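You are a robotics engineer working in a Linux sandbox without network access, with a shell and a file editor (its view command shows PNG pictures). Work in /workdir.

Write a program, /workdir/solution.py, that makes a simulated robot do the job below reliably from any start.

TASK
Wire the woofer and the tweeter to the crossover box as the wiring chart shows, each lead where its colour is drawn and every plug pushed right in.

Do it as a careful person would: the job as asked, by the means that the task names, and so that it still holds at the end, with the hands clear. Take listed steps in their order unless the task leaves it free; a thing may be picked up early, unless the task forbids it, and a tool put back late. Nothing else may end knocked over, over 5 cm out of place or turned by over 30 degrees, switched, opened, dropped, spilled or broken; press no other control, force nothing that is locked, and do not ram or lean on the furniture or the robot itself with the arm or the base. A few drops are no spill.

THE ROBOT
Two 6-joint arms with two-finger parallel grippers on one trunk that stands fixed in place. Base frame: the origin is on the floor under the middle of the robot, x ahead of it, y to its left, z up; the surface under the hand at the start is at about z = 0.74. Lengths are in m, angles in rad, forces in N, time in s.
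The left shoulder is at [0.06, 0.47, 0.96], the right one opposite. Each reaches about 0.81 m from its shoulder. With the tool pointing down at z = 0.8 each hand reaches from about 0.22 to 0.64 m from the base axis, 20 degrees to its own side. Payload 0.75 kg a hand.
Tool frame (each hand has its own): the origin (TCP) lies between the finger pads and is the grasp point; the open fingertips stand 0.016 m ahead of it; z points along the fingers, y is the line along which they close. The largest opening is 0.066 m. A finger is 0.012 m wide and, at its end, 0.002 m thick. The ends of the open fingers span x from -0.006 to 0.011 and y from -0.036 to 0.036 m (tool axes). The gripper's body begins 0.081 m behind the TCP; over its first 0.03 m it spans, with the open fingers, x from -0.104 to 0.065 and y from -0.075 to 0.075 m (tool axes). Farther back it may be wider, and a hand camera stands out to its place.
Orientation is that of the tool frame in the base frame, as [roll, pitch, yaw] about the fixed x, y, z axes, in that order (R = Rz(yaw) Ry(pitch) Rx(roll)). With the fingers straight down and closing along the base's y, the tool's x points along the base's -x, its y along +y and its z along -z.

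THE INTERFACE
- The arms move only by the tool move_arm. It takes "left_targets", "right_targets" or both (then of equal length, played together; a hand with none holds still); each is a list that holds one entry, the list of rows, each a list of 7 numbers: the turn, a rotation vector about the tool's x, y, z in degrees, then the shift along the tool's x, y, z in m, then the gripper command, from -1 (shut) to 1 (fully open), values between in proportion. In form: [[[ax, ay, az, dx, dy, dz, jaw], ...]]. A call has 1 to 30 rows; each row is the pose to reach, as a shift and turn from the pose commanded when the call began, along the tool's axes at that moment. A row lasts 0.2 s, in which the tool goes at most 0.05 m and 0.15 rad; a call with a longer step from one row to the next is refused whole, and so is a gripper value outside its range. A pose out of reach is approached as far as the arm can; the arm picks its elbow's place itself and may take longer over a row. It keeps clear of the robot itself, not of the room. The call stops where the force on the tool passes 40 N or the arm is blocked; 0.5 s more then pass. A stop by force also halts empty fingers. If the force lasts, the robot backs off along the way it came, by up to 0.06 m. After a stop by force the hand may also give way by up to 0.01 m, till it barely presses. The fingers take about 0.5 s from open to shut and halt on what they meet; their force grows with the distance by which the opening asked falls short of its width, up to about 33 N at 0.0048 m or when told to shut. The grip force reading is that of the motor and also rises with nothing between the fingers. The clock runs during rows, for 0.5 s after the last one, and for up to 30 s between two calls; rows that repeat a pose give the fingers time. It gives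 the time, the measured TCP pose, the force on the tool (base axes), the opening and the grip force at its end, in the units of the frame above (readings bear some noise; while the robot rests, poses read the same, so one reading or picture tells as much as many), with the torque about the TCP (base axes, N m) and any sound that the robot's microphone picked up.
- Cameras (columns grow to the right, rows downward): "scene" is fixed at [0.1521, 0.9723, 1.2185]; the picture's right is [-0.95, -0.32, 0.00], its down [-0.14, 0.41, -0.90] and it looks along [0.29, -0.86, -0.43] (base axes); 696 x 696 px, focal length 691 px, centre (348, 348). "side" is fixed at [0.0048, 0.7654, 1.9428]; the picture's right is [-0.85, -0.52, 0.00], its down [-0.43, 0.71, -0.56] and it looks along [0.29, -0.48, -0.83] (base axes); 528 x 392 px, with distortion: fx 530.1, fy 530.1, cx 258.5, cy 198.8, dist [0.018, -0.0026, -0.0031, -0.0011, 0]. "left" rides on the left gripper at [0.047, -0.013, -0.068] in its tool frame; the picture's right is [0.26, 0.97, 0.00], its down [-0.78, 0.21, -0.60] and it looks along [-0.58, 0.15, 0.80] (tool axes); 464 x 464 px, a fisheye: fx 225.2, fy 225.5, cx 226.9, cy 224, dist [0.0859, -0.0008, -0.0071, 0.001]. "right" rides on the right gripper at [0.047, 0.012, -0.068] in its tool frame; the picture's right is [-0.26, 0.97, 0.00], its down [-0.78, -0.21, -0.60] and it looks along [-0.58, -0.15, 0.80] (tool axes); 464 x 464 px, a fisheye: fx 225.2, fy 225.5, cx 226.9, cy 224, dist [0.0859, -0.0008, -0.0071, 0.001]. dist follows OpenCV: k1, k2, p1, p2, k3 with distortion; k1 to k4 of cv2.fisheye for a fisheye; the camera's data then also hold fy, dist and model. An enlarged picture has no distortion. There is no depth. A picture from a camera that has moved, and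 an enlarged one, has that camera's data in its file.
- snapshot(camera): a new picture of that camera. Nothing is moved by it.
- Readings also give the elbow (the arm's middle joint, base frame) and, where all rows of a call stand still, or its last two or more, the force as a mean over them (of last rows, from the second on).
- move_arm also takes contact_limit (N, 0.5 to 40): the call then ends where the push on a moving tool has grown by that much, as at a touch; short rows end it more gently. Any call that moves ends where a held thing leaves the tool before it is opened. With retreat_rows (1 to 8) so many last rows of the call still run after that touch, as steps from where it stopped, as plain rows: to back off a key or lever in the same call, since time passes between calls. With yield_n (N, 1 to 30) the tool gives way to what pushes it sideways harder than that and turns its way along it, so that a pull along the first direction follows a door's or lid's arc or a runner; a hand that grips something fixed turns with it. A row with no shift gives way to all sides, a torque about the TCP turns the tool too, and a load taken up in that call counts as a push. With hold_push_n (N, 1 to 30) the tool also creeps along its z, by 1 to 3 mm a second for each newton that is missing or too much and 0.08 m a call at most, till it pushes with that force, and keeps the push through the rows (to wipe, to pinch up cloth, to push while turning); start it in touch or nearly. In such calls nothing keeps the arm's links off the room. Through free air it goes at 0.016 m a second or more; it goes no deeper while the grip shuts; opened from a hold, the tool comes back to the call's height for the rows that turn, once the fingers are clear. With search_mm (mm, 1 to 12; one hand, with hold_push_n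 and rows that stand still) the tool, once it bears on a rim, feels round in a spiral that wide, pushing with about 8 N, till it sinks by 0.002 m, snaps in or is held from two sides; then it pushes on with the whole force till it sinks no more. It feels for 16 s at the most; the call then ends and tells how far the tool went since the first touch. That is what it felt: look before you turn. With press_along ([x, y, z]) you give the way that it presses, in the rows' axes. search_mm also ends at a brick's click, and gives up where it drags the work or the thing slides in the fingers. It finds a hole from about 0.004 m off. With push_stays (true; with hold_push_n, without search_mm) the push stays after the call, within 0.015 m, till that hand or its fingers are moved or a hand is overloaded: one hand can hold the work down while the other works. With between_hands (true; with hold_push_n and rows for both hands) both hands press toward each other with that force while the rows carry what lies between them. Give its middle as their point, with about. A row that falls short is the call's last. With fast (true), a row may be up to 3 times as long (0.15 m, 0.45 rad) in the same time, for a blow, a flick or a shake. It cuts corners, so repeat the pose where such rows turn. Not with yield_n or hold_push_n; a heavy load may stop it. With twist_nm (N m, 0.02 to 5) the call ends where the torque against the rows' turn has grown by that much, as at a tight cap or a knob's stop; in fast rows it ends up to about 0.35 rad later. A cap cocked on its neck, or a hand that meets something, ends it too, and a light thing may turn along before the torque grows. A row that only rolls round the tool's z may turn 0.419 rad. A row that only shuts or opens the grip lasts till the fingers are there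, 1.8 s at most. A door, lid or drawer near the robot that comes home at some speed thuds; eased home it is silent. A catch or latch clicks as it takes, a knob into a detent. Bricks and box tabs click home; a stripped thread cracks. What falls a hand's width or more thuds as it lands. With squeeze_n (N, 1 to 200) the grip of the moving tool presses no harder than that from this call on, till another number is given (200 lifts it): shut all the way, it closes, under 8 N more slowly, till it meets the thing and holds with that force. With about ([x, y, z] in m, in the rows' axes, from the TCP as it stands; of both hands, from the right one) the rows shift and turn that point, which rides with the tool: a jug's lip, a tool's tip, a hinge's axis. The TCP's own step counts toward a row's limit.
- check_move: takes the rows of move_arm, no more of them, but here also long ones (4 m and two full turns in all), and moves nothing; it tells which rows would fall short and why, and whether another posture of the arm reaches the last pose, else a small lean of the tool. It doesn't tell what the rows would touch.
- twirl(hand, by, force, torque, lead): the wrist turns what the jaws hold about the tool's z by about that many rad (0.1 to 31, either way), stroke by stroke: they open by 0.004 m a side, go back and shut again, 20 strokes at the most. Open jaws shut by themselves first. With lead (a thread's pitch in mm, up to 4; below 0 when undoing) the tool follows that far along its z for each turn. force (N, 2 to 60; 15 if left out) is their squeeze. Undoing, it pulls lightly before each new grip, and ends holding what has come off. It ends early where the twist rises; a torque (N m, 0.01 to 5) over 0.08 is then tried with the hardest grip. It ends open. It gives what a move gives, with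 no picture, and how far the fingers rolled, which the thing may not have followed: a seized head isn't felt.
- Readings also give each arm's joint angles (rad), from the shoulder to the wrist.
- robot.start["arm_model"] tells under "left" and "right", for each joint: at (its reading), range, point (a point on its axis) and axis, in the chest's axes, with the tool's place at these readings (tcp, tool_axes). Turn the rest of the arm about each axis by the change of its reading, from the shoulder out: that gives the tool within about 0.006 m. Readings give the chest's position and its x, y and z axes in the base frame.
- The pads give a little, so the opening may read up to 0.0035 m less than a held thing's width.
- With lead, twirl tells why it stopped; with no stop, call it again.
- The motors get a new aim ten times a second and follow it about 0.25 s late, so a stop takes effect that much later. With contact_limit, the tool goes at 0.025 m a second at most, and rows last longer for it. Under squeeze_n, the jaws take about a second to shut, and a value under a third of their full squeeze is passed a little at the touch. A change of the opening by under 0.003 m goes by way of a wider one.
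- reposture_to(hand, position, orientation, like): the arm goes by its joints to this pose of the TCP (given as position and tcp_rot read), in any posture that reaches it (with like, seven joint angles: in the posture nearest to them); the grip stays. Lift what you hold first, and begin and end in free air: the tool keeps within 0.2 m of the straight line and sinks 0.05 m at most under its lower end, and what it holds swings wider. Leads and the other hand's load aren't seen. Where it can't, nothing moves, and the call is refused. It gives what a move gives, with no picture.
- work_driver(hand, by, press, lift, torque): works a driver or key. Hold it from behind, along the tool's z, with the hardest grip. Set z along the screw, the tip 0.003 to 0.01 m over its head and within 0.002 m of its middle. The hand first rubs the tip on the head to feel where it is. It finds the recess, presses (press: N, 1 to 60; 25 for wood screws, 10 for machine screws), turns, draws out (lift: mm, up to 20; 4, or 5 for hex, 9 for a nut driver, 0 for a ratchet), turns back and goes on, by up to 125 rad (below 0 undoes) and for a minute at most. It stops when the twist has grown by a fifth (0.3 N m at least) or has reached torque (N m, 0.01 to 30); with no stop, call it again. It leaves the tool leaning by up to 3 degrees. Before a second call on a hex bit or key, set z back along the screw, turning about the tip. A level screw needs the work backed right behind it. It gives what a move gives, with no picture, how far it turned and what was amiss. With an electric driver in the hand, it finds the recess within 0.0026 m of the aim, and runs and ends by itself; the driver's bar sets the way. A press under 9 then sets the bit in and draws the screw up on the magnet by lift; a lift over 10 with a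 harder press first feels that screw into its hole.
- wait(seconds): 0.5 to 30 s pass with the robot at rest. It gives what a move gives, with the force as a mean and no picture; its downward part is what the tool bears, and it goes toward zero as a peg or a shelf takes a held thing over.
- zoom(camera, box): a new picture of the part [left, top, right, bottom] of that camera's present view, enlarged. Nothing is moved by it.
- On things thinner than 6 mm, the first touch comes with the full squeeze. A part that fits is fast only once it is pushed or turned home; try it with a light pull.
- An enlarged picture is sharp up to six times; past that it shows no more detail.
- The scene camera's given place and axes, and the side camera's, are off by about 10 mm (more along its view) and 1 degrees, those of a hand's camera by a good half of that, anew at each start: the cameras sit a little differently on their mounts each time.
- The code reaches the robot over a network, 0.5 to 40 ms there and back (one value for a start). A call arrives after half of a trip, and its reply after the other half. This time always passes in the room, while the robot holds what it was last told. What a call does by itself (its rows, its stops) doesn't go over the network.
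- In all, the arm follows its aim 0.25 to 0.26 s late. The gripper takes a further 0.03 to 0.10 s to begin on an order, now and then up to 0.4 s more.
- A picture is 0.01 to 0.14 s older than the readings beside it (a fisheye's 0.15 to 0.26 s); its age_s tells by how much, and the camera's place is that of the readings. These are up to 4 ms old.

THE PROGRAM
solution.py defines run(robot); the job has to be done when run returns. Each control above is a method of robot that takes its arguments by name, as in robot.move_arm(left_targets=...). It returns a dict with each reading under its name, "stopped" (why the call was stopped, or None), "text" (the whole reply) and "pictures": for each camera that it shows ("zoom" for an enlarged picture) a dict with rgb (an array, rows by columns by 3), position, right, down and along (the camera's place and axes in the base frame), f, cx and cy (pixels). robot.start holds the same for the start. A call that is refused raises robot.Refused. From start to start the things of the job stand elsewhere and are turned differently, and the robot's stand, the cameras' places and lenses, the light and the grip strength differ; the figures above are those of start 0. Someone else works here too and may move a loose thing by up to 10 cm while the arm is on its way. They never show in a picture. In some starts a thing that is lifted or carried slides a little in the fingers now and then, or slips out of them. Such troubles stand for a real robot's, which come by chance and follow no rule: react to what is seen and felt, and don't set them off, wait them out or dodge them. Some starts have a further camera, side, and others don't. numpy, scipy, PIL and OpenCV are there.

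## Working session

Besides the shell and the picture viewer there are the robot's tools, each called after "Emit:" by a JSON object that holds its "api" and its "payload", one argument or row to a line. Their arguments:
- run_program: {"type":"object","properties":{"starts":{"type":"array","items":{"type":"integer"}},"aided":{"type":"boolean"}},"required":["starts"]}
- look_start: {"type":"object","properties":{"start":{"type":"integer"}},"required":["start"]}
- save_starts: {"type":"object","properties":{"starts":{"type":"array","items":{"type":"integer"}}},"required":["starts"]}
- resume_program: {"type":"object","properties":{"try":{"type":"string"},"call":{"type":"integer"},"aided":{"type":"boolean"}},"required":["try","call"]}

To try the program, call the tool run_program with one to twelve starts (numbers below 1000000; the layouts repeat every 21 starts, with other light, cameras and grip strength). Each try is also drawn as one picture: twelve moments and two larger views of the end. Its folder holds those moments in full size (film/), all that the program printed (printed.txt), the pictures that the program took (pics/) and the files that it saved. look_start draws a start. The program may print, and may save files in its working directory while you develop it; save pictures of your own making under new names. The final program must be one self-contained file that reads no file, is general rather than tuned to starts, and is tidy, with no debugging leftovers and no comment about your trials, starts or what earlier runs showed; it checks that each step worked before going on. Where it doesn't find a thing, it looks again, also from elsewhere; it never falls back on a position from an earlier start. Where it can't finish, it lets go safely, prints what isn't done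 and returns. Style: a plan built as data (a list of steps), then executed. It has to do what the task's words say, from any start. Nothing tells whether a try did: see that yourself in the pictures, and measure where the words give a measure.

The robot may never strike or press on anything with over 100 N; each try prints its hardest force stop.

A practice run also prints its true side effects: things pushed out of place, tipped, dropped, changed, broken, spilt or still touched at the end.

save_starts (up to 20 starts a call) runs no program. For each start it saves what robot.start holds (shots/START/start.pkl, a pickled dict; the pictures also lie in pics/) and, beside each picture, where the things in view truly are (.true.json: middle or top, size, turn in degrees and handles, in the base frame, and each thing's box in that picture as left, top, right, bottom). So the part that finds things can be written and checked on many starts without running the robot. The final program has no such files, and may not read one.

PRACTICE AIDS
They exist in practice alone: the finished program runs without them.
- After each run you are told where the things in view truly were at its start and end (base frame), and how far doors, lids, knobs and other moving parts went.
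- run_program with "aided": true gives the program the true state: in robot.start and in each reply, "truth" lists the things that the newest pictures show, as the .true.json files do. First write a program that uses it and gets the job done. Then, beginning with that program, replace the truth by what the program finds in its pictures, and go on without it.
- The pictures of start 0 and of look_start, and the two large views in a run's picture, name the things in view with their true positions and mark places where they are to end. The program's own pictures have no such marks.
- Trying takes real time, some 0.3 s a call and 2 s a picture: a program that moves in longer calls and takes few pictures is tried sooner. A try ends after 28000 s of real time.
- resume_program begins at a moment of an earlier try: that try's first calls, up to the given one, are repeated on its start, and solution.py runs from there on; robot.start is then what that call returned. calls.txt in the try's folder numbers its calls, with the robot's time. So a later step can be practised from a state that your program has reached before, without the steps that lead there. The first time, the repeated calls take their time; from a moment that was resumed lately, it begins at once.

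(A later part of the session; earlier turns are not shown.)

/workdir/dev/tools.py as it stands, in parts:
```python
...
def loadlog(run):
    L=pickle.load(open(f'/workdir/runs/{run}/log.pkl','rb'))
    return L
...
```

Emit:
{"api": "run_program", "payload": {
  "starts": [1121,453,454,455,456,457,458,459,460,461],
  "aided": true
}}

```text
start 1121: the program ran to its end; ended at 1017 s after 719 calls; force stops 0; side effects: none; picture: runs/035_start1121/film.png
truly, at the start (base frame, m): red test lead middle [0.257, 0.428, 0.742]; red plug middle [0.37, 0.407, 0.746], turned -121.0 degrees; red plug middle [0.328, 0.338, 0.746], turned -121.0 degrees; black test lead middle [0.279, 0.213, 0.743]; black plug middle [0.393, 0.232, 0.746], turned -101.0 degrees; black plug middle [0.378, 0.153, 0.746], turned -101.0 degrees; yellow test lead middle [0.315, 0.014, 0.743]; yellow plug middle [0.42, 0.06, 0.746], turned -87.0 degrees; yellow plug middle [0.425, -0.02, 0.746], turned -87.0 degrees; blue test lead middle [0.254, -0.055, 0.743]; blue plug middle [0.367, -0.081, 0.746], turned -121.0 degrees; blue plug middle [0.322, -0.147, 0.746], turned -125.0 degrees; woofer test box middle [0.575, 0.39, 0.784], turned -89.0 degrees; tweeter test box middle [0.585, -0.105, 0.784], turned -88.0 degrees; crossover box middle [0.582, 0.134, 0.782], turned -94.0 degrees
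truly, at the end (base frame, m): red test lead middle [0.4, 0.323, 0.762]; red plug middle [0.489, 0.415, 0.78], turned -89.0 degrees; red plug middle [0.512, 0.232, 0.78], turned -96.0 degrees; black test lead middle [0.398, 0.272, 0.759]; black plug middle [0.489, 0.363, 0.78], turned -89.0 degrees; black plug middle [0.505, 0.181, 0.78], turned -96.0 degrees; yellow test lead middle [0.41, -0.013, 0.764]; yellow plug middle [0.498, 0.105, 0.78], turned -96.0 degrees; yellow plug middle [0.501, -0.134, 0.78], turned -88.0 degrees; blue test lead middle [0.392, -0.011, 0.76]; blue plug middle [0.493, 0.053, 0.78], turned -96.0 degrees; blue plug middle [0.498, -0.082, 0.78], turned -88.0 degrees; thumb nut middle [0.36, -0.435, 0.747], turned -90.0 degrees; thumb nut middle [0.39, -0.51, 0.747], turned -90.0 degrees; grey coil middle [0.44, -0.425, 0.749], turned -65.0 degrees; thumb nut middle [0.46, -0.51, 0.747], turned -90.0 degrees
the black plug in LOW -: the black plug is not right in the socket LOW -
the black plug in LOW -: the black plug is not where it lay
the black plug in LOW -: the black plug could not be made out
the black plug in LOW -: not all black plugs are in sight
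the yellow plug in tweeter -: a lead pulls at the yellow plug
All eight plugs are right in.

start 453: the program ran to its end; ended at 686 s after 596 calls; force stops 0; side effects: none; picture: runs/035_start453/film.png
truly, at the start (base frame, m): red test lead middle [0.257, 0.286, 0.743]; red plug middle [0.371, 0.278, 0.746], turned -114.0 degrees; red plug middle [0.338, 0.205, 0.746], turned -114.0 degrees; black test lead middle [0.246, 0.054, 0.744]; black plug middle [0.343, 0.114, 0.746], turned -78.0 degrees; black plug middle [0.359, 0.037, 0.746], turned -79.0 degrees; yellow test lead middle [0.256, -0.032, 0.744]; yellow plug middle [0.367, -0.051, 0.746], turned -117.0 degrees; yellow plug middle [0.332, -0.12, 0.746], turned -121.0 degrees; blue test lead middle [0.287, -0.18, 0.743]; blue plug middle [0.401, -0.194, 0.746], turned -117.0 degrees; blue plug middle [0.364, -0.265, 0.746], turned -117.0 degrees; woofer test box middle [0.523, 0.225, 0.784], turned -93.0 degrees; tweeter test box middle [0.547, -0.264, 0.784], turned -90.0 degrees; crossover box middle [0.534, -0.027, 0.782], turned -93.0 degrees
truly, at the end (base frame, m): red test lead middle [0.347, 0.161, 0.759]; red plug middle [0.438, 0.255, 0.78], turned -92.0 degrees; red plug middle [0.453, 0.067, 0.78], turned -93.0 degrees; black test lead middle [0.385, 0.061, 0.773]; black plug middle [0.436, 0.203, 0.78], turned -92.0 degrees; black plug middle [0.45, 0.015, 0.78], turned -93.0 degrees; yellow test lead middle [0.374, -0.151, 0.766]; yellow plug middle [0.446, -0.06, 0.78], turned -94.0 degrees; yellow plug middle [0.46, -0.29, 0.78], turned -90.0 degrees; blue test lead middle [0.375, -0.18, 0.769]; blue plug middle [0.443, -0.113, 0.78], turned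 -80.0 degrees; blue plug middle [0.461, -0.238, 0.78], turned -90.0 degrees; thumb nut middle [0.31, -0.585, 0.747], turned -90.0 degrees; grey coil middle [0.39, -0.575, 0.749], turned -65.0 degrees; new diaphragm middle [0.335, 0.605, 0.748], turned -98.0 degrees; cream coil middle [0.485, -0.555, 0.753], turned -105.0 degrees
the blue plug in HIGH -: the fingers do not get round the blue plug
the blue plug in HIGH -: a lead pulls at the blue plug
the blue plug in HIGH -: the right arm stopped in row 1 (right hand): the held thing left the tool; the commanded pose is now the measured one
the blue plug in HIGH -: a lead pulls at the blue plug
All eight plugs are right in.

start 454: the program ran to its end; ended at 553 s after 487 calls; force stops 0; side effects: none; picture: runs/035_start454/film.png
truly, at the start (base frame, m): red test lead middle [0.283, 0.229, 0.743]; red plug middle [0.377, 0.295, 0.746], turned -75.0 degrees; red plug middle [0.397, 0.218, 0.746], turned -75.0 degrees; black test lead middle [0.324, 0.026, 0.744]; black plug middle [0.397, 0.115, 0.746], turned -58.0 degrees; black plug middle [0.431, 0.056, 0.746], turned -55.0 degrees; yellow test lead middle [0.341, -0.081, 0.744]; yellow plug middle [0.435, -0.023, 0.746], turned -82.0 degrees; yellow plug middle [0.458, -0.098, 0.746], turned -78.0 degrees; blue test lead middle [0.255, -0.135, 0.742]; blue plug middle [0.357, -0.08, 0.746], turned -78.0 degrees; blue plug middle [0.367, -0.158, 0.746], turned -82.0 degrees; crossover box middle [0.588, 0.024, 0.782], turned -87.0 degrees; tweeter test box middle [0.575, -0.218, 0.784], turned -90.0 degrees; woofer test box middle [0.59, 0.289, 0.784], turned -83.0 degrees
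truly, at the end (base frame, m): red test lead middle [0.402, 0.204, 0.759]; red plug middle [0.501, 0.303, 0.78], turned -82.0 degrees; red plug middle [0.497, 0.109, 0.78], turned -87.0 degrees; black test lead middle [0.409, 0.146, 0.757]; black plug middle [0.508, 0.252, 0.78], turned -82.0 degrees; black plug middle [0.5, 0.057, 0.78], turned -87.0 degrees; yellow test lead middle [0.404, -0.132, 0.762]; yellow plug middle [0.505, -0.019, 0.78], turned -87.0 degrees; yellow plug middle [0.489, -0.245, 0.78], turned -90.0 degrees; blue test lead middle [0.394, -0.131, 0.76]; blue plug middle [0.508, -0.071, 0.78], turned -87.0 degrees; blue plug middle [0.489, -0.193, 0.78], turned -90.0 degrees; thumb nut middle [0.36, -0.535, 0.747], turned -90.0 degrees; grey coil middle [0.44, -0.525, 0.749], turned -65.0 degrees; thumb nut middle [0.39, -0.61, 0.747], turned -90.0 degrees; thumb nut middle [0.46, -0.61, 0.747], turned -90.0 degrees
All eight plugs are right in.

start 455: the program ran to its end; ended at 619 s after 516 calls; force stops 0; side effects: none; picture: runs/035_start455/film.png
truly, at the start (base frame, m): red test lead middle [0.32, 0.371, 0.743]; red plug middle [0.435, 0.377, 0.746], turned -107.0 degrees; red plug middle [0.411, 0.301, 0.746], turned -107.0 degrees; black test lead middle [0.361, 0.194, 0.743]; black plug middle [0.468, 0.236, 0.746], turned -89.0 degrees; black plug middle [0.469, 0.156, 0.746], turned -89.0 degrees; yellow test lead middle [0.333, -0.011, 0.743]; yellow plug middle [0.428, 0.056, 0.746], turned -75.0 degrees; yellow plug middle [0.447, -0.024, 0.746], turned -75.0 degrees; blue test lead middle [0.339, -0.076, 0.744]; blue plug middle [0.454, -0.087, 0.746], turned -115.0 degrees; blue plug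 middle [0.419, -0.159, 0.746], turned -116.0 degrees; tweeter test box middle [0.636, -0.172, 0.784], turned -97.0 degrees; crossover box middle [0.65, 0.091, 0.782], turned -90.0 degrees
truly, at the end (base frame, m): red test lead middle [0.465, 0.272, 0.759]; red plug middle [0.564, 0.361, 0.78], turned -90.0 degrees; red plug middle [0.564, 0.181, 0.78], turned -90.0 degrees; black test lead middle [0.463, 0.221, 0.763]; black plug middle [0.564, 0.309, 0.78], turned -90.0 degrees; black plug middle [0.564, 0.129, 0.78], turned -90.0 degrees; yellow test lead middle [0.465, -0.06, 0.765]; yellow plug middle [0.564, 0.053, 0.78], turned -90.0 degrees; yellow plug middle [0.548, -0.188, 0.78], turned -97.0 degrees; blue test lead middle [0.456, -0.058, 0.759]; blue plug middle [0.564, 0.001, 0.78], turned -90.0 degrees; blue plug middle [0.554, -0.137, 0.78], turned -97.0 degrees; thumb nut middle [0.41, -0.485, 0.747], turned -90.0 degrees; thumb nut middle [0.44, -0.56, 0.747], turned -90.0 degrees; grey coil middle [0.49, -0.475, 0.749], turned -65.0 degrees; thumb nut middle [0.51, -0.56, 0.747], turned -90.0 degrees
All eight plugs are right in.

start 456: the program ran to its end; ended at 588 s after 505 calls; force stops 0; side effects: none; picture: runs/035_start456/film.png
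truly, at the start (base frame, m): red test lead middle [0.314, 0.176, 0.743]; red plug middle [0.406, 0.244, 0.746], turned -74.0 degrees; red plug middle [0.429, 0.168, 0.746], turned -74.0 degrees; black test lead middle [0.292, -0.039, 0.744]; black plug middle [0.38, 0.038, 0.746], turned -68.0 degrees; black plug middle [0.405, -0.039, 0.746], turned -70.0 degrees; yellow test lead middle [0.328, -0.123, 0.743]; yellow plug middle [0.442, -0.11, 0.746], turned -104.0 degrees; yellow plug middle [0.423, -0.188, 0.746], turned -104.0 degrees; blue test lead middle [0.332, -0.408, 0.743]; blue plug middle [0.427, -0.344, 0.746], turned -76.0 degrees; blue plug middle [0.446, -0.421, 0.746], turned -76.0 degrees; woofer test box middle [0.58, 0.182, 0.784], turned -90.0 degrees; tweeter test box middle [0.582, -0.321, 0.784], turned -95.0 degrees; crossover box middle [0.588, -0.054, 0.782], turned -87.0 degrees
truly, at the end (base frame, m): red test lead middle [0.395, 0.117, 0.764]; red plug middle [0.494, 0.208, 0.78], turned -90.0 degrees; red plug middle [0.498, 0.032, 0.78], turned -87.0 degrees; black test lead middle [0.398, 0.066, 0.758]; black plug middle [0.494, 0.156, 0.78], turned -90.0 degrees; black plug middle [0.501, -0.02, 0.78], turned -87.0 degrees; yellow test lead middle [0.409, -0.214, 0.763]; yellow plug middle [0.504, -0.096, 0.78], turned -87.0 degrees; yellow plug middle [0.494, -0.339, 0.78], turned -95.0 degrees; blue test lead middle [0.399, -0.214, 0.76]; blue plug middle [0.507, -0.148, 0.78], turned -87.0 degrees; blue plug middle [0.499, -0.287, 0.78], turned -95.0 degrees; new diaphragm middle [0.385, 0.555, 0.748], turned -98.0 degrees; thumb nut middle [0.36, -0.635, 0.747], turned -90.0 degrees; grey coil middle [0.44, -0.625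, 0.749], turned -65.0 degrees; reject tray middle [0.525, 0.535, 0.752], turned -90.0 degrees
All eight plugs are right in.

start 457: the program ran to its end; ended at 592 s after 500 calls; force stops 0; side effects: none; picture: runs/035_start457/film.png
truly, at the start (base frame, m): red test lead middle [0.309, 0.138, 0.743]; red plug middle [0.391, 0.218, 0.746], turned -66.0 degrees; red plug middle [0.423, 0.145, 0.746], turned -66.0 degrees; black test lead middle [0.314, -0.042, 0.743]; black plug middle [0.381, 0.051, 0.746], turned -56.0 degrees; black plug middle [0.426, -0.015, 0.746], turned -56.0 degrees; yellow test lead middle [0.349, -0.207, 0.743]; yellow plug middle [0.452, -0.155, 0.746], turned -83.0 degrees; yellow plug middle [0.461, -0.234, 0.746], turned -83.0 degrees; blue test lead middle [0.324, -0.404, 0.743]; blue plug middle [0.418, -0.338, 0.746], turned -75.0 degrees; blue plug middle [0.439, -0.415, 0.746], turned -75.0 degrees; woofer test box middle [0.576, 0.177, 0.784], turned -92.0 degrees; crossover box middle [0.585, -0.069, 0.782], turned -94.0 degrees; tweeter test box middle [0.584, -0.314, 0.784], turned -89.0 degrees
truly, at the end (base frame, m): red test lead middle [0.399, 0.115, 0.759]; red plug middle [0.49, 0.205, 0.78], turned -91.0 degrees; red plug middle [0.506, 0.025, 0.78], turned -93.0 degrees; black test lead middle [0.396, 0.064, 0.762]; black plug middle [0.489, 0.153, 0.78], turned -91.0 degrees; black plug middle [0.503, -0.027, 0.78], turned -93.0 degrees; yellow test lead middle [0.41, -0.222, 0.763]; yellow plug middle [0.499, -0.103, 0.78], turned -93.0 degrees; yellow plug middle [0.499, -0.343, 0.78], turned -88.0 degrees; blue test lead middle [0.394, -0.222, 0.759]; blue plug middle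 [0.496, -0.155, 0.78], turned -93.0 degrees; blue plug middle [0.497, -0.291, 0.78], turned -89.0 degrees; new diaphragm middle [0.385, 0.555, 0.748], turned -98.0 degrees; thumb nut middle [0.36, -0.635, 0.747], turned -90.0 degrees; grey coil middle [0.44, -0.625, 0.749], turned -65.0 degrees; reject tray middle [0.525, 0.535, 0.752], turned -90.0 degrees
All eight plugs are right in.

start 458: the program ran to its end; ended at 525 s after 473 calls; force stops 0; side effects: none; picture: runs/035_start458/film.png
truly, at the start (base frame, m): red test lead middle [0.293, 0.222, 0.743]; red plug middle [0.373, 0.304, 0.746], turned -65.0 degrees; red plug middle [0.407, 0.232, 0.746], turned -65.0 degrees; black test lead middle [0.358, 0.101, 0.743]; black plug middle [0.452, 0.166, 0.746], turned -76.0 degrees; black plug middle [0.472, 0.089, 0.746], turned -76.0 degrees; yellow test lead middle [0.317, -0.056, 0.743]; yellow plug middle [0.423, -0.011, 0.746], turned -87.0 degrees; yellow plug middle [0.427, -0.09, 0.746], turned -87.0 degrees; blue test lead middle [0.308, -0.203, 0.743]; blue plug middle [0.422, -0.212, 0.746], turned -115.0 degrees; blue plug middle [0.389, -0.285, 0.746], turned -115.0 degrees; crossover box middle [0.6, 0.035, 0.782], turned -90.0 degrees; tweeter test box middle [0.584, -0.221, 0.784], turned -90.0 degrees; woofer test box middle [0.593, 0.276, 0.784], turned -89.0 degrees
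truly, at the end (base frame, m): red test lead middle [0.409, 0.207, 0.763]; red plug middle [0.507, 0.3, 0.78], turned -88.0 degrees; red plug middle [0.514, 0.125, 0.78], turned -90.0 degrees; black test lead middle [0.411, 0.157, 0.759]; black plug middle [0.508, 0.248, 0.78], turned -88.0 degrees; black plug middle [0.514, 0.073, 0.78], turned -90.0 degrees; yellow test lead middle [0.417, -0.122, 0.763]; yellow plug middle [0.514, -0.003, 0.78], turned -90.0 degrees; yellow plug middle [0.498, -0.247, 0.78], turned -90.0 degrees; blue test lead middle [0.402, -0.123, 0.761]; blue plug middle [0.514, -0.055, 0.78], turned -90.0 degrees; blue plug middle [0.498, -0.195, 0.78], turned -90.0 degrees; thumb nut middle [0.36, -0.535, 0.747], turned -90.0 degrees; grey coil middle [0.44, -0.525, 0.749], turned -65.0 degrees; thumb nut middle [0.39, -0.61, 0.747], turned -90.0 degrees; thumb nut middle [0.46, -0.61, 0.747], turned -90.0 degrees
All eight plugs are right in.

start 459: the program ran to its end; ended at 557 s after 483 calls; force stops 0; side effects: none; picture: runs/035_start459/film.png
truly, at the start (base frame, m): red test lead middle [0.272, 0.303, 0.743]; red plug middle [0.352, 0.385, 0.746], turned -65.0 degrees; red plug middle [0.386, 0.313, 0.746], turned -65.0 degrees; black test lead middle [0.314, 0.108, 0.744]; black plug middle [0.403, 0.182, 0.746], turned -70.0 degrees; black plug middle [0.427, 0.104, 0.746], turned -71.0 degrees; yellow test lead middle [0.361, 0.042, 0.743]; yellow plug middle [0.474, 0.02, 0.746], turned -121.0 degrees; yellow plug middle [0.432, -0.048, 0.746], turned -121.0 degrees; blue test lead middle [0.35, -0.216, 0.743]; blue plug middle [0.463, -0.197, 0.746], turned -101.0 degrees; blue plug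 middle [0.448, -0.275, 0.746], turned -101.0 degrees; tweeter test box middle [0.593, -0.159, 0.784], turned -89.0 degrees; crossover box middle [0.6, 0.085, 0.782], turned -90.0 degrees; woofer test box middle [0.581, 0.32, 0.784], turned -85.0 degrees
truly, at the end (base frame, m): red test lead middle [0.402, 0.248, 0.761]; red plug middle [0.493, 0.338, 0.78], turned -85.0 degrees; red plug middle [0.514, 0.175, 0.78], turned -90.0 degrees; black test lead middle [0.404, 0.199, 0.759]; black plug middle [0.497, 0.286, 0.78], turned -85.0 degrees; black plug middle [0.514, 0.123, 0.78], turned -90.0 degrees; yellow test lead middle [0.421, -0.07, 0.762]; yellow plug middle [0.514, 0.047, 0.78], turned -90.0 degrees; yellow plug middle [0.51, -0.187, 0.78], turned -89.0 degrees; blue test lead middle [0.407, -0.069, 0.76]; blue plug middle [0.514, -0.005, 0.78], turned -90.0 degrees; blue plug middle [0.508, -0.135, 0.78], turned -88.0 degrees; thumb nut middle [0.36, -0.485, 0.747], turned -90.0 degrees; grey coil middle [0.44, -0.475, 0.749], turned -65.0 degrees; thumb nut middle [0.39, -0.56, 0.747], turned -90.0 degrees; thumb nut middle [0.46, -0.56, 0.747], turned -90.0 degrees
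All eight plugs are right in.

start 460: the program ran to its end; ended at 554 s after 479 calls; force stops 0; side effects: none; picture: runs/035_start460/film.png
truly, at the start (base frame, m): red test lead middle [0.284, 0.233, 0.743]; red plug middle [0.38, 0.296, 0.746], turned -77.0 degrees; red plug middle [0.397, 0.218, 0.746], turned -77.0 degrees; black test lead middle [0.337, 0.061, 0.743]; black plug middle [0.412, 0.148, 0.746], turned -61.0 degrees; black plug middle [0.45, 0.078, 0.746], turned -61.0 degrees; yellow test lead middle [0.323, -0.089, 0.743]; yellow plug middle [0.427, -0.041, 0.746], turned -86.0 degrees; yellow plug middle [0.433, -0.12, 0.746], turned -86.0 degrees; blue test lead middle [0.309, -0.231, 0.743]; blue plug middle [0.421, -0.257, 0.746], turned -124.0 degrees; blue plug middle [0.377, -0.323, 0.746], turned -123.0 degrees; crossover box middle [0.576, -0.013, 0.782], turned -89.0 degrees; woofer test box middle [0.588, 0.222, 0.784], turned -88.0 degrees; tweeter test box middle [0.584, -0.265, 0.784], turned -103.0 degrees
truly, at the end (base frame, m): red test lead middle [0.392, 0.159, 0.763]; red plug middle [0.501, 0.244, 0.78], turned -87.0 degrees; red plug middle [0.488, 0.076, 0.78], turned -89.0 degrees; black test lead middle [0.396, 0.108, 0.759]; black plug middle [0.503, 0.193, 0.78], turned -88.0 degrees; black plug middle [0.489, 0.024, 0.78], turned -89.0 degrees; yellow test lead middle [0.397, -0.156, 0.762]; yellow plug middle [0.491, -0.052, 0.78], turned -89.0 degrees; yellow plug middle [0.494, -0.271, 0.78], turned -103.0 degrees; blue test lead middle [0.394, -0.157, 0.76]; blue plug middle [0.492, -0.104, 0.78], turned -89.0 degrees; blue plug middle [0.506, -0.221, 0.78], turned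 -103.0 degrees; thumb nut middle [0.36, -0.585, 0.747], turned -90.0 degrees; new diaphragm middle [0.385, 0.605, 0.748], turned -98.0 degrees; grey coil middle [0.44, -0.575, 0.749], turned -65.0 degrees; thumb nut middle [0.39, -0.66, 0.747], turned -90.0 degrees
All eight plugs are right in.

start 461: the program ran to its end; ended at 572 s after 502 calls; force stops 0; side effects: none; picture: runs/035_start461/film.png
truly, at the start (base frame, m): red test lead middle [0.282, 0.198, 0.743]; red plug middle [0.37, 0.272, 0.746], turned -70.0 degrees; red plug middle [0.397, 0.197, 0.746], turned -70.0 degrees; black test lead middle [0.255, 0.024, 0.744]; black plug middle [0.355, 0.081, 0.746], turned -77.0 degrees; black plug middle [0.368, 0.004, 0.746], turned -84.0 degrees; yellow test lead middle [0.251, -0.078, 0.743]; yellow plug middle [0.364, -0.074, 0.746], turned -111.0 degrees; yellow plug middle [0.34, -0.154, 0.746], turned -110.0 degrees; blue test lead middle [0.28, -0.221, 0.743]; blue plug middle [0.392, -0.195, 0.746], turned -97.0 degrees; blue plug middle [0.381, -0.275, 0.746], turned -97.0 degrees; tweeter test box middle [0.528, -0.282, 0.784], turned -94.0 degrees; crossover box middle [0.537, -0.022, 0.782], turned -88.0 degrees; woofer test box middle [0.541, 0.237, 0.784], turned -88.0 degrees
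truly, at the end (base frame, m): red test lead middle [0.355, 0.163, 0.759]; red plug middle [0.455, 0.26, 0.78], turned -88.0 degrees; red plug middle [0.448, 0.065, 0.78], turned -88.0 degrees; black test lead middle [0.353, 0.111, 0.767]; black plug middle [0.456, 0.208, 0.78], turned -88.0 degrees; black plug middle [0.45, 0.013, 0.78], turned -88.0 degrees; yellow test lead middle [0.354, -0.179, 0.764]; yellow plug middle [0.453, -0.063, 0.78], turned -88.0 degrees; yellow plug middle [0.44, -0.302, 0.78], turned -94.0 degrees; blue test lead middle [0.346, -0.178, 0.76]; blue plug middle [0.455, -0.115, 0.78], turned -88.0 degrees; blue plug middle [0.444, -0.25, 0.78], turned -94.0 degrees; thumb nut middle [0.31, -0.585, 0.747], turned -90.0 degrees; grey coil middle [0.39, -0.575, 0.749], turned -65.0 degrees; new diaphragm middle [0.335, 0.605, 0.748], turned -98.0 degrees; cream coil middle [0.485, -0.555, 0.753], turned -105.0 degrees
All eight plugs are right in.
```

View /workdir/runs/035_start453/film.png

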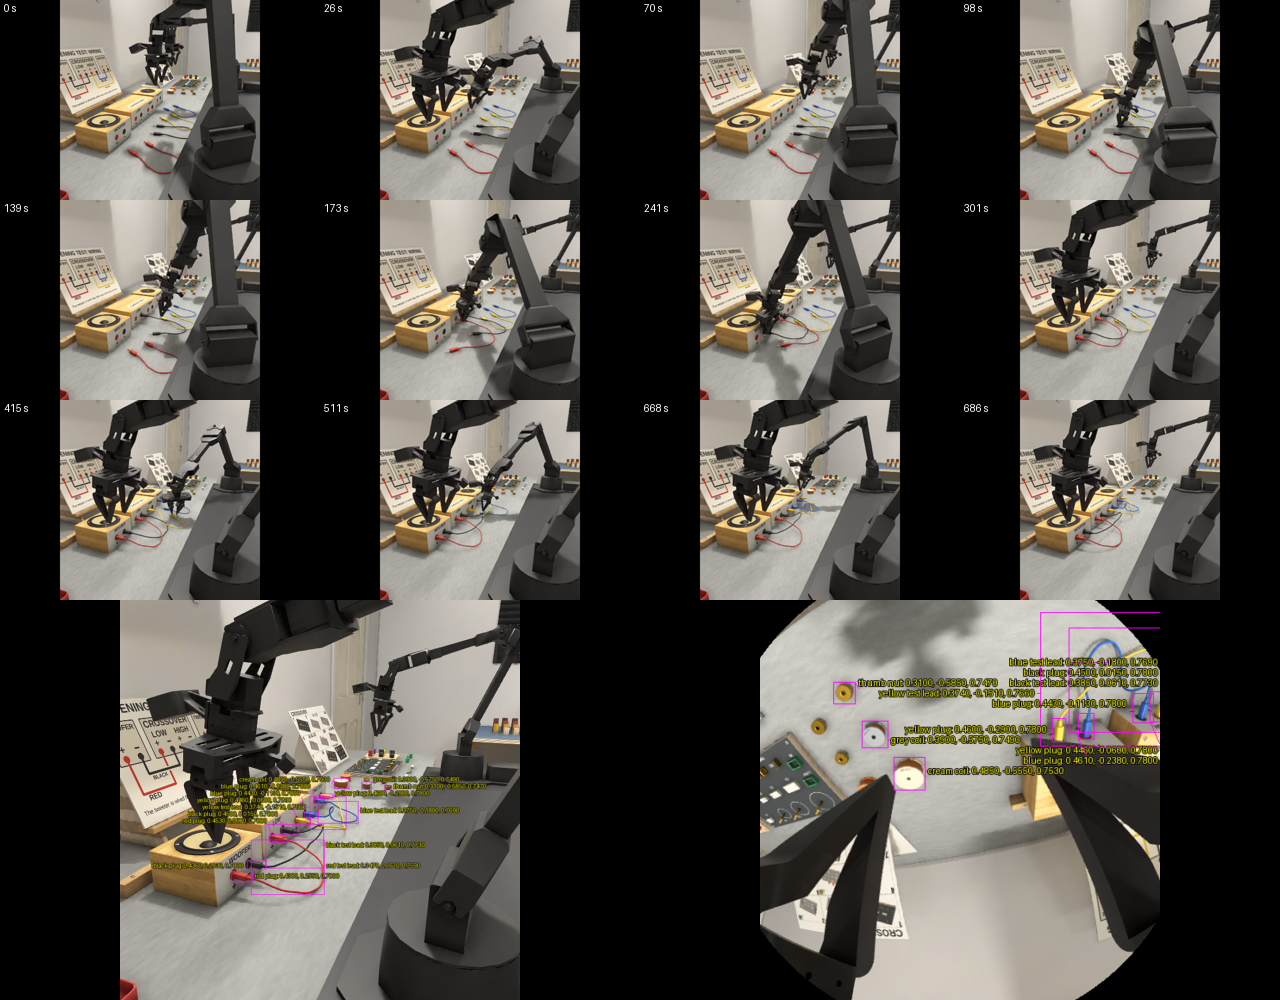

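```bash
cd /workdir/dev; cat tools.py | head -80; python3 tl.py 035_start453 | head -70
```

```text
import sys, pickle, json, glob, os
sys.path.insert(0,'/workdir/dev')
from PIL import Image
import numpy as np, cv2
np.set_printoptions(linewidth=200,suppress=True,precision=2)
def loadpic(path):
    p=json.load(open(path+'.json')); p['rgb']=np.array(Image.open(path+'.png').convert('RGB')); return p
def given(p):
    T=np.eye(4); u,_,v=np.linalg.svd(np.array([p['right'],p['down'],p['along']],float).T); T[:3,:3]=u@v; T[:3,3]=p['position']; return T
def montage(ims,cols,size=464,out='/workdir/tmp/m.jpg'):
    o=[]
    for im in ims:
        im=np.clip(im,0,255).astype(np.uint8)
        if im.ndim==2: im=np.dstack([im]*3)
        h,w=im.shape[:2]; k=size/max(h,w)
        im=cv2.resize(im,(int(w*k),int(h*k)),interpolation=cv2.INTER_AREA if k<1 else cv2.INTER_CUBIC)
        c=np.zeros((size,size,3),np.uint8); c[:im.shape[0],:im.shape[1]]=im; o.append(c)
    while len(o)%cols: o.append(np.zeros_like(o[0]))
    Image.fromarray(np.vstack([np.hstack(o[i:i+cols]) for i in range(0,len(o),cols)])).save(out,quality=88)
def draw(view,fits=(),hidden=None,text='',gamma=0.8,k=1):
    im=(255*np.clip(view.rgb/255,0,1)**gamma).astype(np.uint8).copy()
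    if k!=1: im=cv2.resize(im,None,fx=k,fy=k,interpolation=cv2.INTER_CUBIC)
    if hidden is not None:
        cv2.drawContours(im,[(c*k).astype(np.int32) for c in cv2.findContours((hidden>.5).astype(np.uint8),cv2.RETR_LIST,cv2.CHAIN_APPROX_NONE)[0]],-1,(255,0,255),1)
    for f in fits:
        q=view.project(f.points@f.pose[:3,:3].T+f.pose[:3,3])*k
        for p,g,s in zip(q,f.good,f.seen):
            if np.all(np.abs(p)<5000): cv2.circle(im,(int((p[0]-.5)*16),int((p[1]-.5)*16)),14,(0,255,0) if g else (255,128,0) if s else (0,200,255),-1,cv2.LINE_AA,4)
    for i,t in enumerate(text.split('\n')): cv2.putText(im,t,(3,13+14*i),0,0.42,(0,0,0),3); cv2.putText(im,t,(3,13+14*i),0,0.42,(255,255,0),1)
    return im
def loadlog(run):
    L=pickle.load(open(f'/workdir/runs/{run}/log.pkl','rb'))
    return L
def pic_of(e):
    p=dict(e['pic']); p['rgb']=cv2.imdecode(p['rgb'],1); return p
def ns(*parts):
    import types
    m=types.ModuleType('ns_'+str(len(sys.modules))); sys.modules[m.__name__]=m; g=m.__dict__; g['note']=lambda *a,**k:None
    for p in parts: exec(compile(open('/workdir/dev/'+p).read(),p,'exec'),g)
    return {k:v for k,v in g.items() if k[:2]!='__'}
def plot(series,xl,yl,title='',size=300,lines=False):
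    im=np.full((size,size,3),255,np.uint8)
    f=lambda x,y:(int((x-xl[0])/(xl[1]-xl[0])*size),int(size-(y-yl[0])/(yl[1]-yl[0])*size))
    cv2.line(im,f(0,yl[0]),f(0,yl[1]),(180,)*3); cv2.line(im,f(xl[0],0),f(xl[1],0),(180,)*3); cv2.rectangle(im,(0,0),(size-1,size-1),(0,0,0))
    cols=[(255,0,0),(0,0,255),(0,160,0),(200,120,0),(160,0,160),(0,160,160)]
    for k,(X,Y) in enumerate(series):
        P=[f(np.clip(x,*xl),np.clip(y,*yl)) for x,y in zip(X,Y)]
        for p in P: cv2.circle(im,p,2,cols[k%6],-1)
        if lines: cv2.polylines(im,[np.array(P)],False,cols[k%6])
    cv2.putText(im,title,(3,12),0,.4,(0,0,0)); return im
0 t=0 the hand cameras
4 t=7 the boxes
33 t=47 the chart
36 t=55 the leads
46 t=80 the black plug in LOW -
    49 hold left cost 0.15 lean -10 pitch 16 skew 0 op 25 at [349.  35.] 10
    75-90 run->[-2.2  0.4  0.4] push n=12 end [18.1 -0.   0.3] F [-17.   4.   3.] minFx -17 owed 9.6
    95 gap 3  0.82 [ 0.   0.2  0.  -4.5  0.1  0.5]
95 t=136 the plug for woofer - out of the way
97 t=139 the red plug in LOW +
    99 hold left cost 0.22 lean -0 pitch 16 skew 12 op 25 at [331. 206.] -25
    127-143 run->[-2.8  0.2 -0.3] push n=13 end [18.2  0.1 -0.2] F [-16.   2.   2.] minFx -16 owed 11.5
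    148 gap 2  0.95 [0.  0.1 0.  0.3 0.1 0. ]
148 t=194 the black plug in woofer -
    150 hold left cost 0.09 lean -0 pitch 16 skew 0 op 25 at [338. 111.] 30
    178-193 run->[-1.8  1.1  0.8] push n=12 end [18.3  0.2 -0.3] F [-17.   2.   4.] minFx -17 owed 9.9
    198 gap 1  0.86 [-0.1  0.1  0.  17.5 -0.1  0.4]
198 t=246 the red plug in woofer +
    202 hold left cost 0.09 lean -0 pitch 16 skew 0 op 25 at [347. 213.] 37
    227-241 run->[-2.6 -0.1  0.7] push n=11 end [18.1  0.5  0.1] F [-14.   2.   3.] minFx -14 owed 6.7
    246 gap 0  0.95 [ 0.   0.1  0.  -0.5  0.2 -0.3]
246 t=298 the yellow plug in HIGH +
    251 hold right cost 0.17 lean 0 pitch 16 skew 12 op 25 at [380. -10.] -36
    277-294 run->[-3.1 -0.1  0.5] push n=14 end [18.4 -1.  -0.1] F [-16.   1.  -1.] minFx -16 owed 13.6
    299 gap 4  0.98 [ 0.2 -0.3  0.1  0.5  0.1  0.4]
299 t=357 the blue plug in tweeter +
    301 hold right cost 0.09 lean 0 pitch 16 skew 0 op 25 at [ 354. -265.] -28
    327-341 run->[-2.4  0.4  0.4] push n=11 end [17.5 -0.1  0.2] F [-12.  -1.   1.] minFx -12 owed 7.6
    346 gap 6  1.00 [-0.1  0.   0.   0.9  0.  -0.1]
346 t=405 the yellow plug in tweeter -
    348 hold right cost 0.09 lean 0 pitch 16 skew 0 op 25 at [ 325. -116.] -53
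    382-395 run->[-1.3  0.6  0.2] push n=10 end [17.3 -0.5 -0. ] F [-14.  -1.   4.] minFx -14 owed 6.4
    400 gap 7  0.95 [ 0.   0.3  0.   0.5  0.1 -0.5]
400 t=458 the blue plug in HIGH -
    402 hold right cost 0.09 lean 0 pitch 16 skew 0 op 25 at [ 393. -196.] -9
    419 TROUBLE the blue plug in HIGH -: the fingers do not get round the blue plug
421 t=479 the blue plug in HIGH -
    423 hold right cost 0.00 lean 0 pitch 3 skew 0 op 25 at [ 402. -187.] -6
    436 lay [ 368. -182.  790.] -> [ 382. -122.]
    446 hold right cost 0.09 lean 0 pitch 16 skew 0 op 25 at [ 393. -120.] 20
    463 tug 4.6 [ 2.2 -1.4 -8. ]
    468 TROUBLE the blue plug in HIGH -: a lead pulls at the blue plug
470 t=532 the blue plug in HIGH -
    472 hold right cost 0.10 lean 0 pitch 16 skew 0 op 25 at [ 364. -125.] 26
    487 tug 3.2 [ 4.6 -0.6 -6.5]
    489 STOP stopped in row 1 (right hand): the held thing left the tool; the commanded pose is now the measured 
    489 TROUBLE the blue plug in HIGH -: the right arm stopped in row 1 (right hand): the held thing left the tool; the commanded pose is now the measured one
492 t=553 the blue plug in HIGH -
    496 hold right cost 0.09 lean 0 pitch 16 skew 0 op 25 at [ 373. -119.] -8
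    512 tug 6.5 [ 5.7 -1.4 -9.1]
    517 TROUBLE the blue plug in HIGH -: a lead pulls at the blue plug
519 t=583 a look at tweeter
    521 gap 6  1.00 [ 0.1  0.1  0.  -2.8  0.2  0.1]
    521 gap 7  0.94 [-0.3  0.2 -0.   9.7 -0.2 -0.5]
521 t=586 a look at HIGH
    523 gap 4  0.98 [ 0.   0.4  0.1 -2.9  0.4 -0.5]
    523 gap 5  0.00 [0. 0. 0. 0. 0. 0.]
523 t=588 a look at LOW
    526 gap 2  0.98 [ 0.1  0.2  0.1 -2.4  0.1 -0.1]
    526 gap 3  0.86 [-0.1 -0.1  0.1 -6.2 -0.1  0.7]
526 t=598 a look at woofer
    528 gap 0  0.95 [ 0.2  0.   0.  -5.5 -0.1  0.1]
    528 gap 1  0.85 [-0.1 -0.6  0.1 10.7  0.1  0.7]
528 t=600 the black plug in LOW -
528 t=600 the plug for woofer - out of the way
528 t=600 the red plug in LOW +
528 t=600 the black plug in woofer -
528 t=600 the red plug in woofer +
528 t=600 the yellow plug in HIGH +
528 t=600 the blue plug in tweeter +
```

```bash
cd /workdir/dev; python3 tl.py 035_start453 | tail -n +71; python3 - <<'EOF'
from tools import *
L=loadlog('035_start453')
print([e['call'] for e in L if e['kind']=='look' and e['call']>240])
EOF
```

```text
528 t=600 the yellow plug in tweeter -
528 t=600 the blue plug in HIGH -
    531 hold right cost 0.09 lean 0 pitch 16 skew 0 op 25 at [ 356. -104.] 26
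    553 tug 3.5 [ 6.3  0.6 -4.8]
    554 tug 6.7 [11.   4.1 -9.7]
    564-580 run->[-2.3  0.2  0.7] push n=13 end [17.7  0.  -0.1] F [-14.  -2.   2.] minFx -14 owed 12.5
    585 gap 5  0.97 [ 0.2  0.1  0.   0.3  0.1 -0.2]
585 t=666 a look at tweeter
    587 gap 6  0.97 [ 0.1  0.2  0.1 -2.3  0.2  0. ]
    587 gap 7  0.90 [-0.4  0.2 -0.   7.5 -0.2 -0.5]
587 t=668 a look at HIGH
    589 gap 4  0.98 [-0.   0.4  0.1 -3.9  0.2 -0.6]
    589 gap 5  0.89 [ 0.2  0.  -0.  -0.3  0.1 -0.7]
589 t=671 a look at LOW
    592 gap 2  0.95 [ 0.1  0.2  0.1 -2.5  0.1  0.1]
    592 gap 3  0.87 [-0.1  0.1  0.1 -4.8 -0.1  0.5]
592 t=680 a look at woofer
    594 gap 0  0.95 [ 0.1  0.   0.  -6.2 -0.1  0.2]
    594 gap 1  0.86 [  0.2  -0.3  -0.  -30.3  -0.1   0.5]
594 t=683 the hands clear
t 686.5
[246, 249, 251, 255, 258, 260, 266, 274, 276, 299, 301, 305, 308, 315, 324, 326, 346, 348, 352, 355, 362, 379, 381, 400, 402, 406, 410, 413, 416, 419, 423, 427, 430, 446, 450, 453, 460, 472, 476, 479, 485, 494, 496, 500, 503, 509, 521, 523, 526, 528, 531, 535, 538, 540, 542, 545, 552, 561, 563, 585, 587, 589, 592, 594]
```

```bash
cd /workdir/dev; python3 show.py 035_start453 251,266,348,402,446,472,496,531,561,585,589,592 4 400
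```

```text
12 pictures
```

View /workdir/tmp/m.jpg

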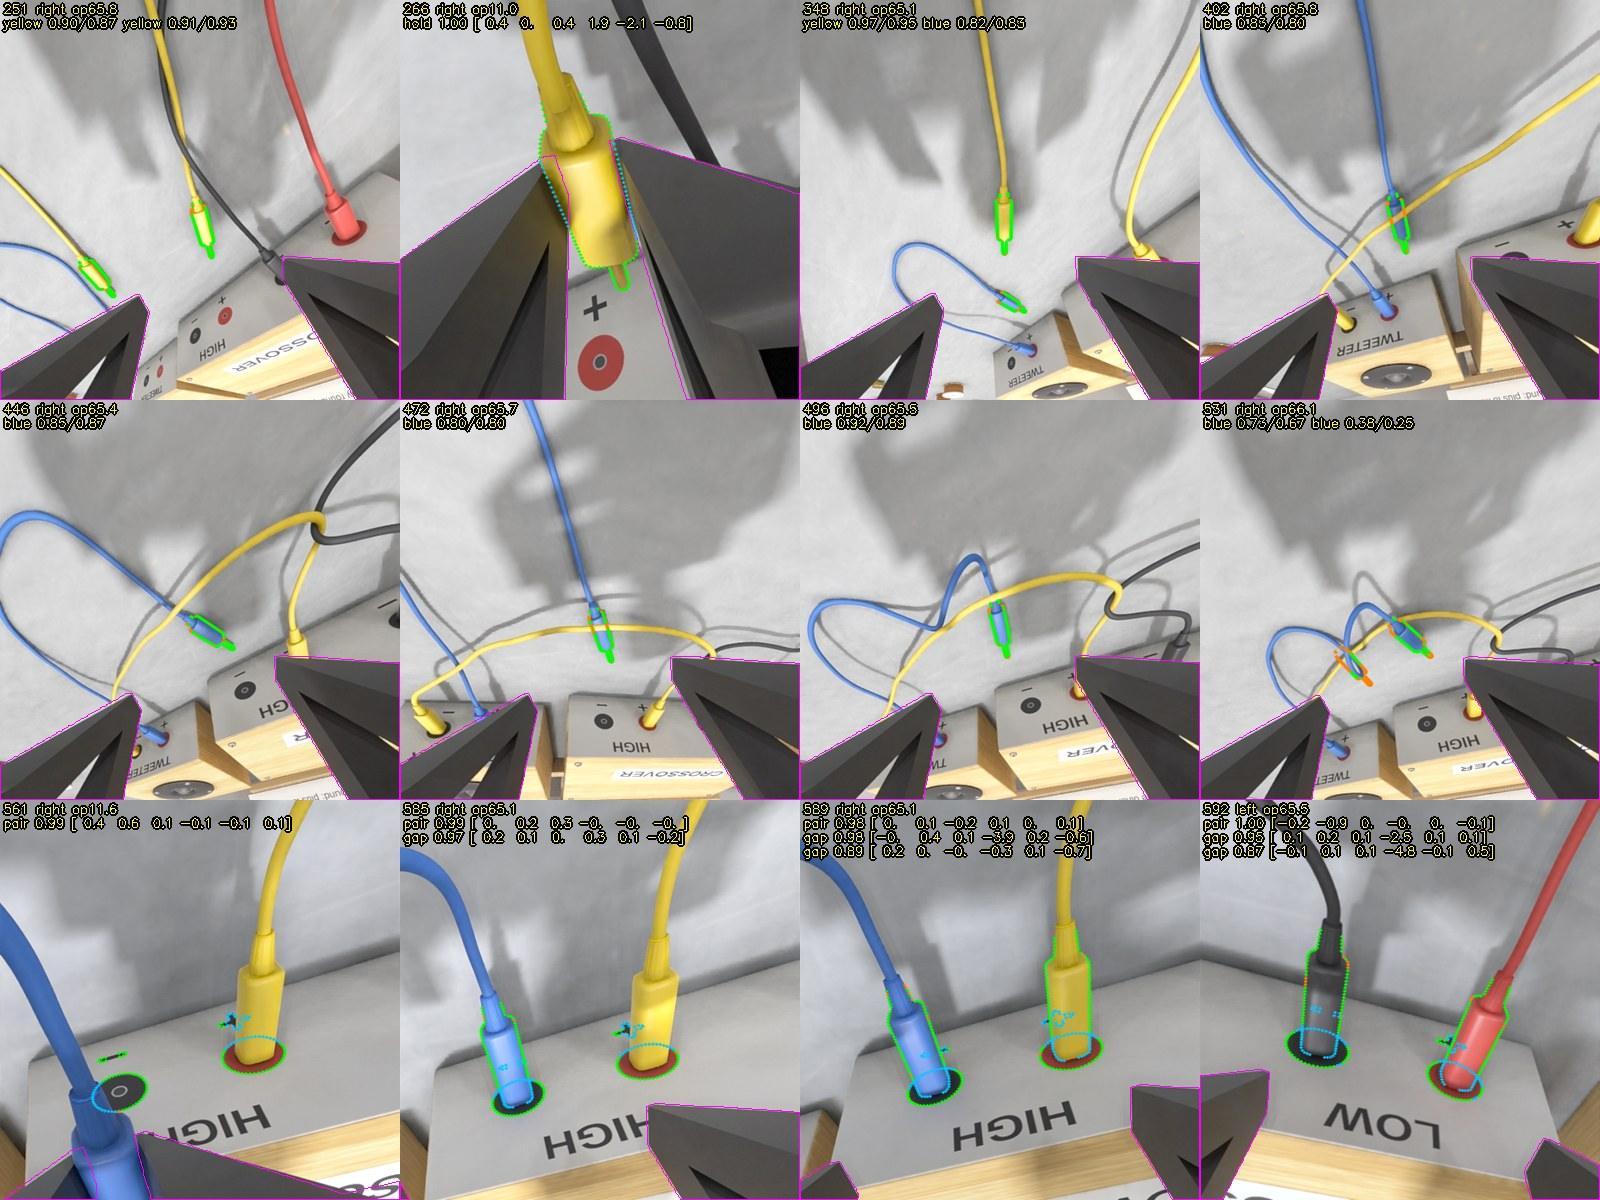

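```bash
cd /workdir/dev; python3 tl.py 035_start1121 | cut -c1-170 | grep -v "^[0-9]* t=.*plug in.*zzz" | head -100
```

```text
0 t=0 the hand cameras
4 t=7 the boxes
29 t=43 the chart
31 t=47 the leads
37 t=59 the red plug in woofer +
    39 hold left cost 0.30 lean -0 pitch 16 skew -12 op 25 at [372. 409.] -32
    69-83 run->[-2.3 -0.4 -0.5] push n=11 end [17.8  0.  -0.3] F [-16.   0.   2.] minFx -16 owed 7.4
    88 gap 0  0.93 [-0.1  0.   0.1 -0.2  0.2 -0.1]
88 t=115 the plug for LOW + out of the way
90 t=118 the black plug in woofer -
    92 hold left cost 0.11 lean -0 pitch 16 skew 0 op 25 at [392. 233.] -12
    121-135 run->[-1.8 -0.   0.8] push n=11 end [18.   0.2  0. ] F [-15.   0.   4.] minFx -15 owed 7.7
    140 gap 1  0.83 [-0.2  0.2  0.2 -8.5 -0.1  0.6]
140 t=170 the black plug in LOW -
    142 hold left cost 0.10 lean -0 pitch 16 skew 0 op 25 at [386. 164.] -61
    174-188 run->[-1.6  0.2  0.2] push n=11 end [18.5  0.2 -0.3] F [-16.   2.   3.] minFx -16 owed 7.4
    193 gap 3  0.61 [-6.1  0.5  0.1 -0.9  0.  -0.3]
    196-207 run->[13.2 -0.3  0.6] push n=8 end [20.5  3.1 -0. ] F [-26.   3.   1.] minFx -26 owed 11.3
    212 gap 3  0.54 [ -9.9   0.2   0.  -15.2  -0.    0.3]
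    212 TROUBLE the black plug in LOW -: the black plug is not right in the socket LOW -
214 t=252 the black plug in LOW -
    276 hold left cost 0.00 lean 0 pitch 3 skew 0 op 25 at [502. 192.] 173
    281 follow  black 0.12 [ 9.   2.7 -0.2  0.2 -0.   3.1]
    281 TROUBLE the black plug in LOW -: the black plug is not where it lay
283 t=392 the black plug in LOW -
    352 TROUBLE the black plug in LOW -: the black plug could not be made out
354 t=537 the black plug in LOW -
    409 TROUBLE the black plug in LOW -: not all black plugs are in sight
411 t=653 the red plug in LOW +
    414 hold left cost 0.19 lean -0 pitch 16 skew -12 op 25 at [336. 337.] -63
    443-457 run->[-1.5 -0.  -0.6] push n=11 end [18.  -0.  -0.5] F [-17.  -0.   2.] minFx -17 owed 8.0
    462 gap 2  0.97 [ 0.   0.   0.  -0.   0.2  0.2]
462 t=709 the yellow plug in HIGH +
    464 hold left cost 0.09 lean -0 pitch 16 skew 0 op 25 at [421.  60.] 3
    488-501 run->[-2.7  0.8 -0. ] push n=10 end [18.3 -0.3  0.1] F [-13.   3.   2.] minFx -13 owed 4.1
    506 gap 4  0.93 [-0.   0.1  0.   0.2  0.1  0.2]
506 t=755 the blue plug in HIGH -
    508 hold left cost 0.22 lean -0 pitch 21 skew 0 op 25 at [368. -77.] -33
    537-551 run->[-2.2 -1.5  0.3] push n=11 end [19.3 -1.  -0.4] F [-13.   2.   2.] minFx -13 owed 6.1
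    556 gap 5  0.97 [-0.   0.1  0.  -0.3  0.1 -0. ]
556 t=806 the blue plug in tweeter +
    559 hold right cost 0.10 lean 0 pitch 16 skew 0 op 25 at [ 334. -138.] -80
    588-603 run->[-2.2 -0.8  0. ] push n=12 end [18.4  0.1 -0.4] F [-17.  -3.   2.] minFx -17 owed 9.4
    608 gap 6  1.00 [-0.  -0.   0.   2.2  0.1 -0.2]
608 t=867 the yellow plug in tweeter -
    612 hold right cost 0.28 lean 0 pitch 16 skew 12 op 25 at [430. -15.] -34
    624 tug 3.2 [-4.4 -9.4  1.4]
    625 tug 4.3 [ 4.8  9.8 -3.1]
    630 TROUBLE the yellow plug in tweeter -: a lead pulls at the yellow plug
632 t=906 the yellow plug in tweeter -
    635 hold left cost 0.08 lean 0 pitch 16 skew 0 op 25 at [411.  -1.] -29
    649 lay [371.  21. 794.] -> [405.   1.]
    659 hold right cost 0.30 lean 0 pitch 16 skew 12 op 25 at [412.  -3.] -36
    678 tug 3.4 [ 5.9  9.7 -1.2]
    689-703 run->[-1.7 -0.6  1.3] push n=11 end [18.1  0.1  0.1] F [-15.  -3.   2.] minFx -15 owed 7.7
    708 gap 7  0.97 [ 0.   0.1 -0.   0.4  0.  -0.4]
708 t=998 a look at tweeter
    710 gap 6  1.00 [ 0.   0.2  0.1 -1.3  0.1 -0.1]
    710 gap 7  0.95 [ 0.1  0.1 -0.   3.9 -0.  -0.5]
710 t=1000 a look at HIGH
    713 gap 4  0.95 [-0.1 -0.   0.  -4.6 -0.   0.3]
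    713 gap 5  0.92 [ 0.2 -0.2  0.   0.8  0.1 -0.3]
713 t=1008 a look at LOW
    715 gap 2  0.97 [ 0.   0.1  0.1 -4.5  0.   0.1]
    715 gap 3  0.83 [ -0.4   0.1  -0.1 -31.2  -0.2   0.1]
715 t=1011 a look at woofer
    717 gap 0  0.98 [ 0.2  0.1  0.  -4.9 -0.   0.2]
    717 gap 1  0.91 [  0.1  -0.1   0.  -14.2   0.1  -0. ]
717 t=1014 the hands clear
t 1016.9
```

```bash
cd /workdir/dev; python3 show.py 035_start1121 140,193,212,715 2 700; cat t55.py; ls /workdir/tmp | head -30; ls /workdir/runs | wc -l; du -sh /workdir/runs
```

```text
4 pictures
"""slim copies of the logs (no pictures)"""
from tools import *
out={}
if os.path.exists('/workdir/tmp/slim.pkl'): out=pickle.load(open('/workdir/tmp/slim.pkl','rb'))
for d in sorted(glob.glob('/workdir/runs/0*')):
    run=os.path.basename(d)
    if int(run[:3])<22 or run in out or not os.path.exists(d+'/log.pkl'): continue
    try: L=loadlog(run)
    except Exception as ex: print(run,'ERR',ex); continue
    S=[]
    for e in L:
        if e['kind'] in('go','start'): continue
        e={k:v for k,v in e.items() if k not in('pic','fits','cov','command','read','mount','offsets')}
        if e.get('truth'): e['truth']=[(t['name'],t['centre'],t.get('yaw')) for t in e['truth'] if t['name'].endswith(('plug','box')) and 'centre' in t]
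        if 'reply' in e: e['reply']={k:v for k,v in e['reply'].items() if k in('t','stopped','heard') or k.endswith('wrist_force')}
        S.append(e)
    out[run]=S
pickle.dump(out,open('/workdir/tmp/slim.pkl','wb')); print(len(out),sorted({r[:3] for r in out}))
a.jpg
d_exp.py
face0.py
fing0.py
fing1.py
g1.py
g2.py
g3.py
holds.pkl
kin.py
lib0.py
m.jpg
m1.jpg
m2.jpg
mont.py
mounts.pkl
o.txt
order_new.txt
order_old.txt
play.py
sheet.py
sheet0.png
sheet12.png
sheet18.png
sheet6.png
slim.pkl
sysid.pkl
sysid2.pkl
t16_after.txt
t16_before.txt
206
5.6G	/workdir/runs
```

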